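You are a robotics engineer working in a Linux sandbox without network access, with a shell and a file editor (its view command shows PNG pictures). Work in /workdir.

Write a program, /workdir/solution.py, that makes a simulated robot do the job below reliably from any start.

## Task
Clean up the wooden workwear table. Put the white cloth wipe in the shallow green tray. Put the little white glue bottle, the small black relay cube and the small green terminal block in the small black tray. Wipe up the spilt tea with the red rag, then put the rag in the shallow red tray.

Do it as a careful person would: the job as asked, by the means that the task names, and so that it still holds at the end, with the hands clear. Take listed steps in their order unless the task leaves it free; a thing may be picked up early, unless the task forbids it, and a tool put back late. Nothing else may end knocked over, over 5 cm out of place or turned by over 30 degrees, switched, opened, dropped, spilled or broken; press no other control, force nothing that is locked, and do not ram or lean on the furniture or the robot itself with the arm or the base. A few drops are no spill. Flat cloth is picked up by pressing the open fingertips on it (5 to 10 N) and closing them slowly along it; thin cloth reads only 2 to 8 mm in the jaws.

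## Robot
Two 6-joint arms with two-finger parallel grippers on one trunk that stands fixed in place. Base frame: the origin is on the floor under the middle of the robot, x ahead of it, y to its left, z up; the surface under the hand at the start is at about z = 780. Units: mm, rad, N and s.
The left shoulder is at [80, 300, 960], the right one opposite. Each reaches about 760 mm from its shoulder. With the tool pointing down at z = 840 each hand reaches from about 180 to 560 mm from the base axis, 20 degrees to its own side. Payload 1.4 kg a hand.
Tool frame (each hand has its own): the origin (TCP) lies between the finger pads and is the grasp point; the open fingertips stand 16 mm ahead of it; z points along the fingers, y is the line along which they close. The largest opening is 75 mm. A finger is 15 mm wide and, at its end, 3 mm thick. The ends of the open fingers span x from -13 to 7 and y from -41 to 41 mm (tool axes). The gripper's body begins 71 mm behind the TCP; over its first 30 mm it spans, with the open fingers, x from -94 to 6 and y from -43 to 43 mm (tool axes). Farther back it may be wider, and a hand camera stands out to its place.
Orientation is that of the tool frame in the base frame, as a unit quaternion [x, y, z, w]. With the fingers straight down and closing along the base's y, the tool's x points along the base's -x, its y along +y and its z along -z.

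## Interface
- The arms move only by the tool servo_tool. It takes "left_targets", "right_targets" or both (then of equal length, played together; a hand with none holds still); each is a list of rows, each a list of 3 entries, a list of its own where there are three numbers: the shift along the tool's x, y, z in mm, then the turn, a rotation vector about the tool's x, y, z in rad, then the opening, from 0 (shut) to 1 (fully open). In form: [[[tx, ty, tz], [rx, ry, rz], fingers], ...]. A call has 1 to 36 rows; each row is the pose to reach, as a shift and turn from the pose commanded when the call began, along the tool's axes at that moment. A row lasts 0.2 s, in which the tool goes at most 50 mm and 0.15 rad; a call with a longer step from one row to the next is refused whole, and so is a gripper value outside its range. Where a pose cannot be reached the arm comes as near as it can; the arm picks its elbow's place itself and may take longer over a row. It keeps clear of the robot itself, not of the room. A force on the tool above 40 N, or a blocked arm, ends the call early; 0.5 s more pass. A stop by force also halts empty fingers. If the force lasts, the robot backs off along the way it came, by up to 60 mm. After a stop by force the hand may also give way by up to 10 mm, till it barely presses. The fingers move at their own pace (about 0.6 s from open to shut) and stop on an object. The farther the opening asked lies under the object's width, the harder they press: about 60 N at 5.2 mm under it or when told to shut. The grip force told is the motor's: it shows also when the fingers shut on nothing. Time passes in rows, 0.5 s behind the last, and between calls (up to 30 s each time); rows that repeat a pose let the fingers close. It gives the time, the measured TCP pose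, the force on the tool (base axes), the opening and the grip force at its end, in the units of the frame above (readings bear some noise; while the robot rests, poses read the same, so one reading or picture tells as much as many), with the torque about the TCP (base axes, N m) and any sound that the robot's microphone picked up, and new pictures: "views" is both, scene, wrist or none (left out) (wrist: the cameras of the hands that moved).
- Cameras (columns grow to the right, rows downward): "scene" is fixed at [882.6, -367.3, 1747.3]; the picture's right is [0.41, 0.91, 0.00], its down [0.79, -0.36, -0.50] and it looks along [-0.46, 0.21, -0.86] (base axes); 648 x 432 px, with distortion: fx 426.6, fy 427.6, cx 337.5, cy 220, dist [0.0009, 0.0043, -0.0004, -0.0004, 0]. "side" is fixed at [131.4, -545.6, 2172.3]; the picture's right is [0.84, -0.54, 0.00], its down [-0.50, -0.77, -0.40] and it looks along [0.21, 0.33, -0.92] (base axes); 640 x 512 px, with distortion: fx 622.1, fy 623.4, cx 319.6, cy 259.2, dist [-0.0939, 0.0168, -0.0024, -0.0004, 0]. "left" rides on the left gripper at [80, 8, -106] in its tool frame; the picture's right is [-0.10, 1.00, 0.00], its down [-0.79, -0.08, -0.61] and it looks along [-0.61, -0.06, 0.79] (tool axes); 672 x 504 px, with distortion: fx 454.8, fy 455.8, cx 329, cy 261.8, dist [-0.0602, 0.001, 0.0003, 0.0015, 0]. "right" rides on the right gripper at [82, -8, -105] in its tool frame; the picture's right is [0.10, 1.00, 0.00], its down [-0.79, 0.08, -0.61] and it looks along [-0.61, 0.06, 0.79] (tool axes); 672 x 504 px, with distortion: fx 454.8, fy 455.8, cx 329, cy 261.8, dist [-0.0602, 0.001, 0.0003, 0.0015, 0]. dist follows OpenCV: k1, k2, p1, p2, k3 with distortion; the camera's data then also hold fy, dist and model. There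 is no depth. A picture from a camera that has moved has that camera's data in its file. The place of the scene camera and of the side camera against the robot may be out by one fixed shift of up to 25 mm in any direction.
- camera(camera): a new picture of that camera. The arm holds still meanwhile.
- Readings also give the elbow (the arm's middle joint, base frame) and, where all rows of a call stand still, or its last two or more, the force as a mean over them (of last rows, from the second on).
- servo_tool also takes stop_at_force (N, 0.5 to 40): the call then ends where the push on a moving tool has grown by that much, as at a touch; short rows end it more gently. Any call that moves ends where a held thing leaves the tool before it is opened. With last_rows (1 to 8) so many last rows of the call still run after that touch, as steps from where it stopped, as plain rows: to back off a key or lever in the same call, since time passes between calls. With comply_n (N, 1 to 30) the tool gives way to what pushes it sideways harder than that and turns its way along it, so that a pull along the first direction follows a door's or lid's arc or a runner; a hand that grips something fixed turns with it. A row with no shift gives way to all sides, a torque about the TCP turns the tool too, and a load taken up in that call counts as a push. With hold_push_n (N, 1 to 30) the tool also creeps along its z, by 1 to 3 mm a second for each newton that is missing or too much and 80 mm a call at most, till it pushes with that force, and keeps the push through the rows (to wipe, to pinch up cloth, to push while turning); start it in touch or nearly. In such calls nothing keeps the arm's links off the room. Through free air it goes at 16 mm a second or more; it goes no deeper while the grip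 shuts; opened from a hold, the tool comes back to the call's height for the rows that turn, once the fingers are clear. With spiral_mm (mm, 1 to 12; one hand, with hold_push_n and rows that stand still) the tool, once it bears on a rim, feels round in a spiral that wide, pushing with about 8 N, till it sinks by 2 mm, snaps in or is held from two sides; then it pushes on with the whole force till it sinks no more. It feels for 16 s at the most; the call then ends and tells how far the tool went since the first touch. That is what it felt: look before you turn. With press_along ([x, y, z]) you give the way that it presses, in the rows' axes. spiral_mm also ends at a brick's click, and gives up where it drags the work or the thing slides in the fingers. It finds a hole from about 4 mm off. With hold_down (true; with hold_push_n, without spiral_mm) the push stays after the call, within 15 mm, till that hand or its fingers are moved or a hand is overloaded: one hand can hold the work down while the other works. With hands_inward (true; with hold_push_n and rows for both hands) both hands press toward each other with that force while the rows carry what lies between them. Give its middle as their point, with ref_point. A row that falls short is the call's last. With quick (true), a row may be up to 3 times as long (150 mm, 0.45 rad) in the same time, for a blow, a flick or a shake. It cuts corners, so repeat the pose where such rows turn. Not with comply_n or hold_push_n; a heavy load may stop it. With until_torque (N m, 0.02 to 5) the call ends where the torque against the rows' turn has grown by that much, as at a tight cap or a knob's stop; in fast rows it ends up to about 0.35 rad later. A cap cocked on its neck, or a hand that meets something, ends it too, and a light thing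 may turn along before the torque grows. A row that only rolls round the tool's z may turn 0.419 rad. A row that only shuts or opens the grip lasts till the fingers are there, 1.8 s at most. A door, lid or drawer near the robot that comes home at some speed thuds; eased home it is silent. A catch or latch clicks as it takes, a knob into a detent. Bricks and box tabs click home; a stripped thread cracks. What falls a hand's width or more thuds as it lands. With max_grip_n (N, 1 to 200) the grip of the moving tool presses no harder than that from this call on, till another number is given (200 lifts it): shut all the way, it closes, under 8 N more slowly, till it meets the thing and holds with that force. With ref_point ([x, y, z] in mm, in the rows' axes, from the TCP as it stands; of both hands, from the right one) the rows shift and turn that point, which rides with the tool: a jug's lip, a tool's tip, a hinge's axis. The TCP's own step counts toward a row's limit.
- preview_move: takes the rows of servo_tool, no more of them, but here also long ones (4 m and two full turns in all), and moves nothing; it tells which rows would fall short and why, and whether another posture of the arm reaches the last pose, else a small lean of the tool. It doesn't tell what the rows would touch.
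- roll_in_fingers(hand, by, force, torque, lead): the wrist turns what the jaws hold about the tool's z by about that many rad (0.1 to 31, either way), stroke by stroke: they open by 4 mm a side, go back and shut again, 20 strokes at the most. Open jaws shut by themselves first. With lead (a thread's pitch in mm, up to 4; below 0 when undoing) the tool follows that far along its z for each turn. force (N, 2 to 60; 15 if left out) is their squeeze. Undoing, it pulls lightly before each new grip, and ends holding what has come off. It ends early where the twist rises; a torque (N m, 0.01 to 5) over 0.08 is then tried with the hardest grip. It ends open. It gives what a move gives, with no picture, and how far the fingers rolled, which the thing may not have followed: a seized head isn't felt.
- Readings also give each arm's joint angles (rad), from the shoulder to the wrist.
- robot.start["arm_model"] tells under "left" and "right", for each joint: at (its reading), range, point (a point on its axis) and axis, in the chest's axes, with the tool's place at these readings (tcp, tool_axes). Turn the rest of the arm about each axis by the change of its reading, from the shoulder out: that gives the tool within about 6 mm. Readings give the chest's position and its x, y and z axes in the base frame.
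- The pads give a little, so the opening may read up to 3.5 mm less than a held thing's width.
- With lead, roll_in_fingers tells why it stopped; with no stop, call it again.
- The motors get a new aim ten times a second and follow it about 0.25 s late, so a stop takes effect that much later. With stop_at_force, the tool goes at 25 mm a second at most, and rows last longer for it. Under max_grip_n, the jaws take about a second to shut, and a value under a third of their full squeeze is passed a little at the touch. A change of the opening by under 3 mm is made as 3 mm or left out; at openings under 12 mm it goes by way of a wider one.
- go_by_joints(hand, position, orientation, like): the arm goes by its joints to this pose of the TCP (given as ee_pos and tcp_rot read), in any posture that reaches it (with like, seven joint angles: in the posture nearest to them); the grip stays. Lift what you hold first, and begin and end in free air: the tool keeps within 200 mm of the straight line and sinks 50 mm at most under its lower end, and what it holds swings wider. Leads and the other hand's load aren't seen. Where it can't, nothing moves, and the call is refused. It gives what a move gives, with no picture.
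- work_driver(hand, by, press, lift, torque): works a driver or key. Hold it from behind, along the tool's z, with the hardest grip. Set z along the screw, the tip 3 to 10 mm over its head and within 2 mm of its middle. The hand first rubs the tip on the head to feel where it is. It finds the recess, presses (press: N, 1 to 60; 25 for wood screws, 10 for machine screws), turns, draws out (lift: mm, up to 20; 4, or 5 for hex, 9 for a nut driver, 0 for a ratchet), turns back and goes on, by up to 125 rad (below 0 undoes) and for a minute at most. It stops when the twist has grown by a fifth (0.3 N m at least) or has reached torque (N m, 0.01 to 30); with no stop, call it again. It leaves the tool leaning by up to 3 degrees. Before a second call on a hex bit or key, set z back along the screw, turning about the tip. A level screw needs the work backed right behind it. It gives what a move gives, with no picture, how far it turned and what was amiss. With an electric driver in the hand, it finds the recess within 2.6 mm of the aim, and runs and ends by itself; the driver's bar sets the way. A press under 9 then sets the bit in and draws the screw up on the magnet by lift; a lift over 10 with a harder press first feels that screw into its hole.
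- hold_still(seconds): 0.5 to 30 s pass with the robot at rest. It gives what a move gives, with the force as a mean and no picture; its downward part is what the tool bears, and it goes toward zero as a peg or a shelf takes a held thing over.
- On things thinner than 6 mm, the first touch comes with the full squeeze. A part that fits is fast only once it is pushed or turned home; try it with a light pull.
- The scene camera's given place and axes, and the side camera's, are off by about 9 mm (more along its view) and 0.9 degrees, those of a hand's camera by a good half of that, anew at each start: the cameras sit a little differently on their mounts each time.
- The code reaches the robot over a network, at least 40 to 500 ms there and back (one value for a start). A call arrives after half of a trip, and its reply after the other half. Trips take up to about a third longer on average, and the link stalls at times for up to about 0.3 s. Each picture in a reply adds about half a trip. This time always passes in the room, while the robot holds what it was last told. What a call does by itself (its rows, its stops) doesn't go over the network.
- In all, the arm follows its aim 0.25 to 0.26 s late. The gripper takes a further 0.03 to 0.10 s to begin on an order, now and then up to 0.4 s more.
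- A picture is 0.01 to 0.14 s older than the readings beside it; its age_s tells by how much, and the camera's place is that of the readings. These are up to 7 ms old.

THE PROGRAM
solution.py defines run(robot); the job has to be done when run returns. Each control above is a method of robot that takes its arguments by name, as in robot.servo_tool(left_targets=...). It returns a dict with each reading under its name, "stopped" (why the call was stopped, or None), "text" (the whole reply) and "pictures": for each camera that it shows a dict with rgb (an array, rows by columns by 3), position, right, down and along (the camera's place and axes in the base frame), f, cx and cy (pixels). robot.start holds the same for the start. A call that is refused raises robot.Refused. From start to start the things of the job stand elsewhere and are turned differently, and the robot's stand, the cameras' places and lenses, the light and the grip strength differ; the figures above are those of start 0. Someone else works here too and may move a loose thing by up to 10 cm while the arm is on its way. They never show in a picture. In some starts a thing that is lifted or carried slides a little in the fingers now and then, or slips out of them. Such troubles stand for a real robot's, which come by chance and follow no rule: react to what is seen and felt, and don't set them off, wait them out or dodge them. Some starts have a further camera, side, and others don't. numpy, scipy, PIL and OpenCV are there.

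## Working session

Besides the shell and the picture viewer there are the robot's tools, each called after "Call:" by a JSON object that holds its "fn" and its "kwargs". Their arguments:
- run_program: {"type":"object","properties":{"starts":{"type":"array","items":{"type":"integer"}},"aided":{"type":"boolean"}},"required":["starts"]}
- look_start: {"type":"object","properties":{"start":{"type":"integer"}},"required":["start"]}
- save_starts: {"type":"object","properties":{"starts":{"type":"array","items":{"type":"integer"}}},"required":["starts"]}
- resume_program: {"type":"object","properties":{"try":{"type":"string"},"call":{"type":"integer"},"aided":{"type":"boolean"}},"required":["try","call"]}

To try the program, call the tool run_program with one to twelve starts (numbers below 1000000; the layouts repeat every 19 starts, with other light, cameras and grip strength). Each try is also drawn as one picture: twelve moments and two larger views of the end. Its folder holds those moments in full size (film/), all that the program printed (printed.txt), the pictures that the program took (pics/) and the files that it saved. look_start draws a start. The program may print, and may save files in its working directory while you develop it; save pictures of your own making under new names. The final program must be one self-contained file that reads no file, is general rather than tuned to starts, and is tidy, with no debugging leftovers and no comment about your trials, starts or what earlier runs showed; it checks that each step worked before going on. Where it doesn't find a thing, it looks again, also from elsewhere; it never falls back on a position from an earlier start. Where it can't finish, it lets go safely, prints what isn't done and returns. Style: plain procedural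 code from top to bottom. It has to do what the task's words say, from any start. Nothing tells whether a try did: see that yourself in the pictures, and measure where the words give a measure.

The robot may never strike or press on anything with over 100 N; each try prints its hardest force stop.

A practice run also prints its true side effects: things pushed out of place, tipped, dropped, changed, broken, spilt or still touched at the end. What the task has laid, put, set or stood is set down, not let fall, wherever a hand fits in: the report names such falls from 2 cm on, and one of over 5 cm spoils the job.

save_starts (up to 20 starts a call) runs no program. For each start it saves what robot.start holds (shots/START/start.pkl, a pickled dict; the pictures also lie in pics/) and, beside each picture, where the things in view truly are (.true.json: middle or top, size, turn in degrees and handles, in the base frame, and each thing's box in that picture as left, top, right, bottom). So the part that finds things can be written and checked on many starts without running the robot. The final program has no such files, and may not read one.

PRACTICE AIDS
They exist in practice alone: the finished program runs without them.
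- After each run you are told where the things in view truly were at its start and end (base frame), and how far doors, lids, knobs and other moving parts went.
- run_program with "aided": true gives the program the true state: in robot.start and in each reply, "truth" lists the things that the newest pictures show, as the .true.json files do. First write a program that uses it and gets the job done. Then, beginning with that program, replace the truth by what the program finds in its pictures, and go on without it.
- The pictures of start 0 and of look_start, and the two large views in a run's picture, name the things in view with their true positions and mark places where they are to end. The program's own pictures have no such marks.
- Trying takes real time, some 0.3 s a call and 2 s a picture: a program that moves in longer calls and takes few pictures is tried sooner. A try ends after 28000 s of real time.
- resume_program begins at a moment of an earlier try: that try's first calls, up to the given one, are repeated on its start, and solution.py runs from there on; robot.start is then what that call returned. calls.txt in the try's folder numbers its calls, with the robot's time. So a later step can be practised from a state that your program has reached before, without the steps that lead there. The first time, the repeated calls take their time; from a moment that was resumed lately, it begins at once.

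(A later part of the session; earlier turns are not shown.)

View /workdir/dev/m1.png

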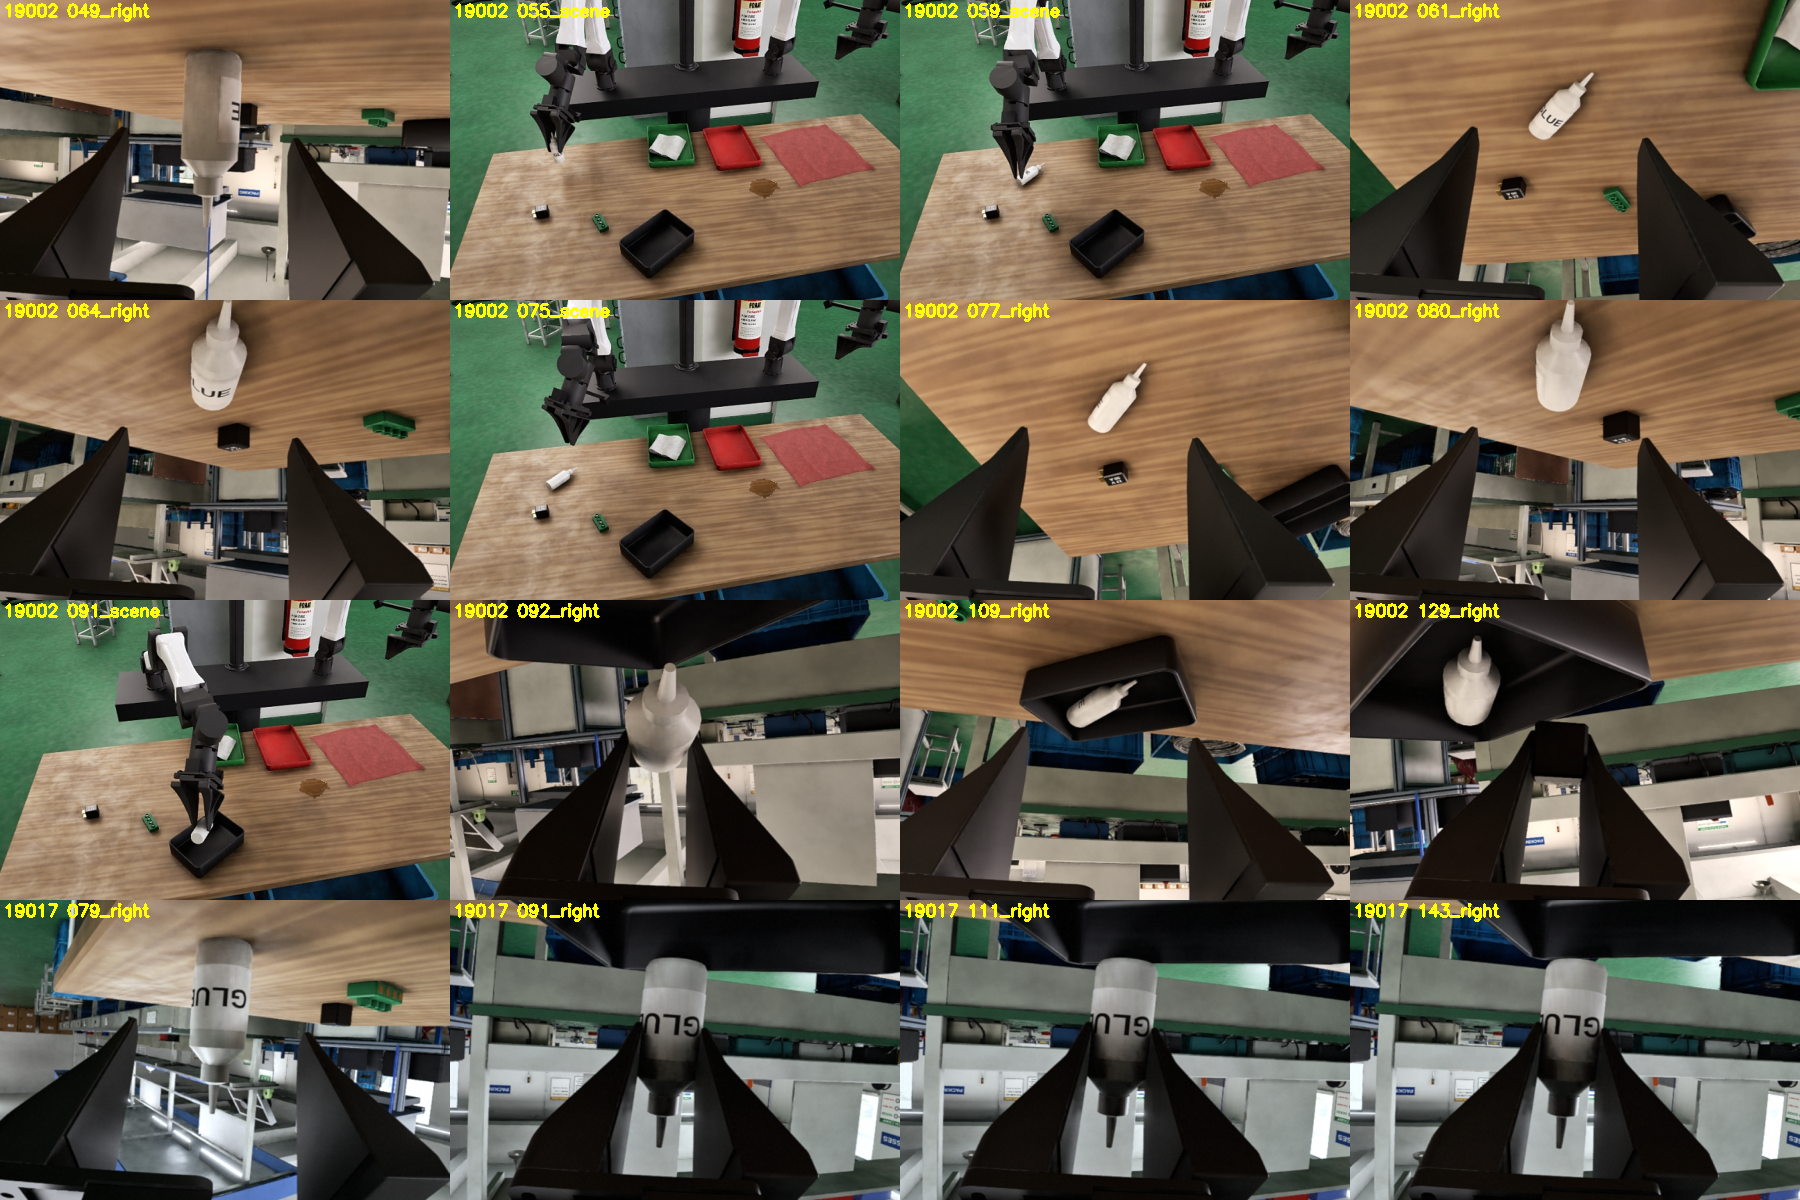

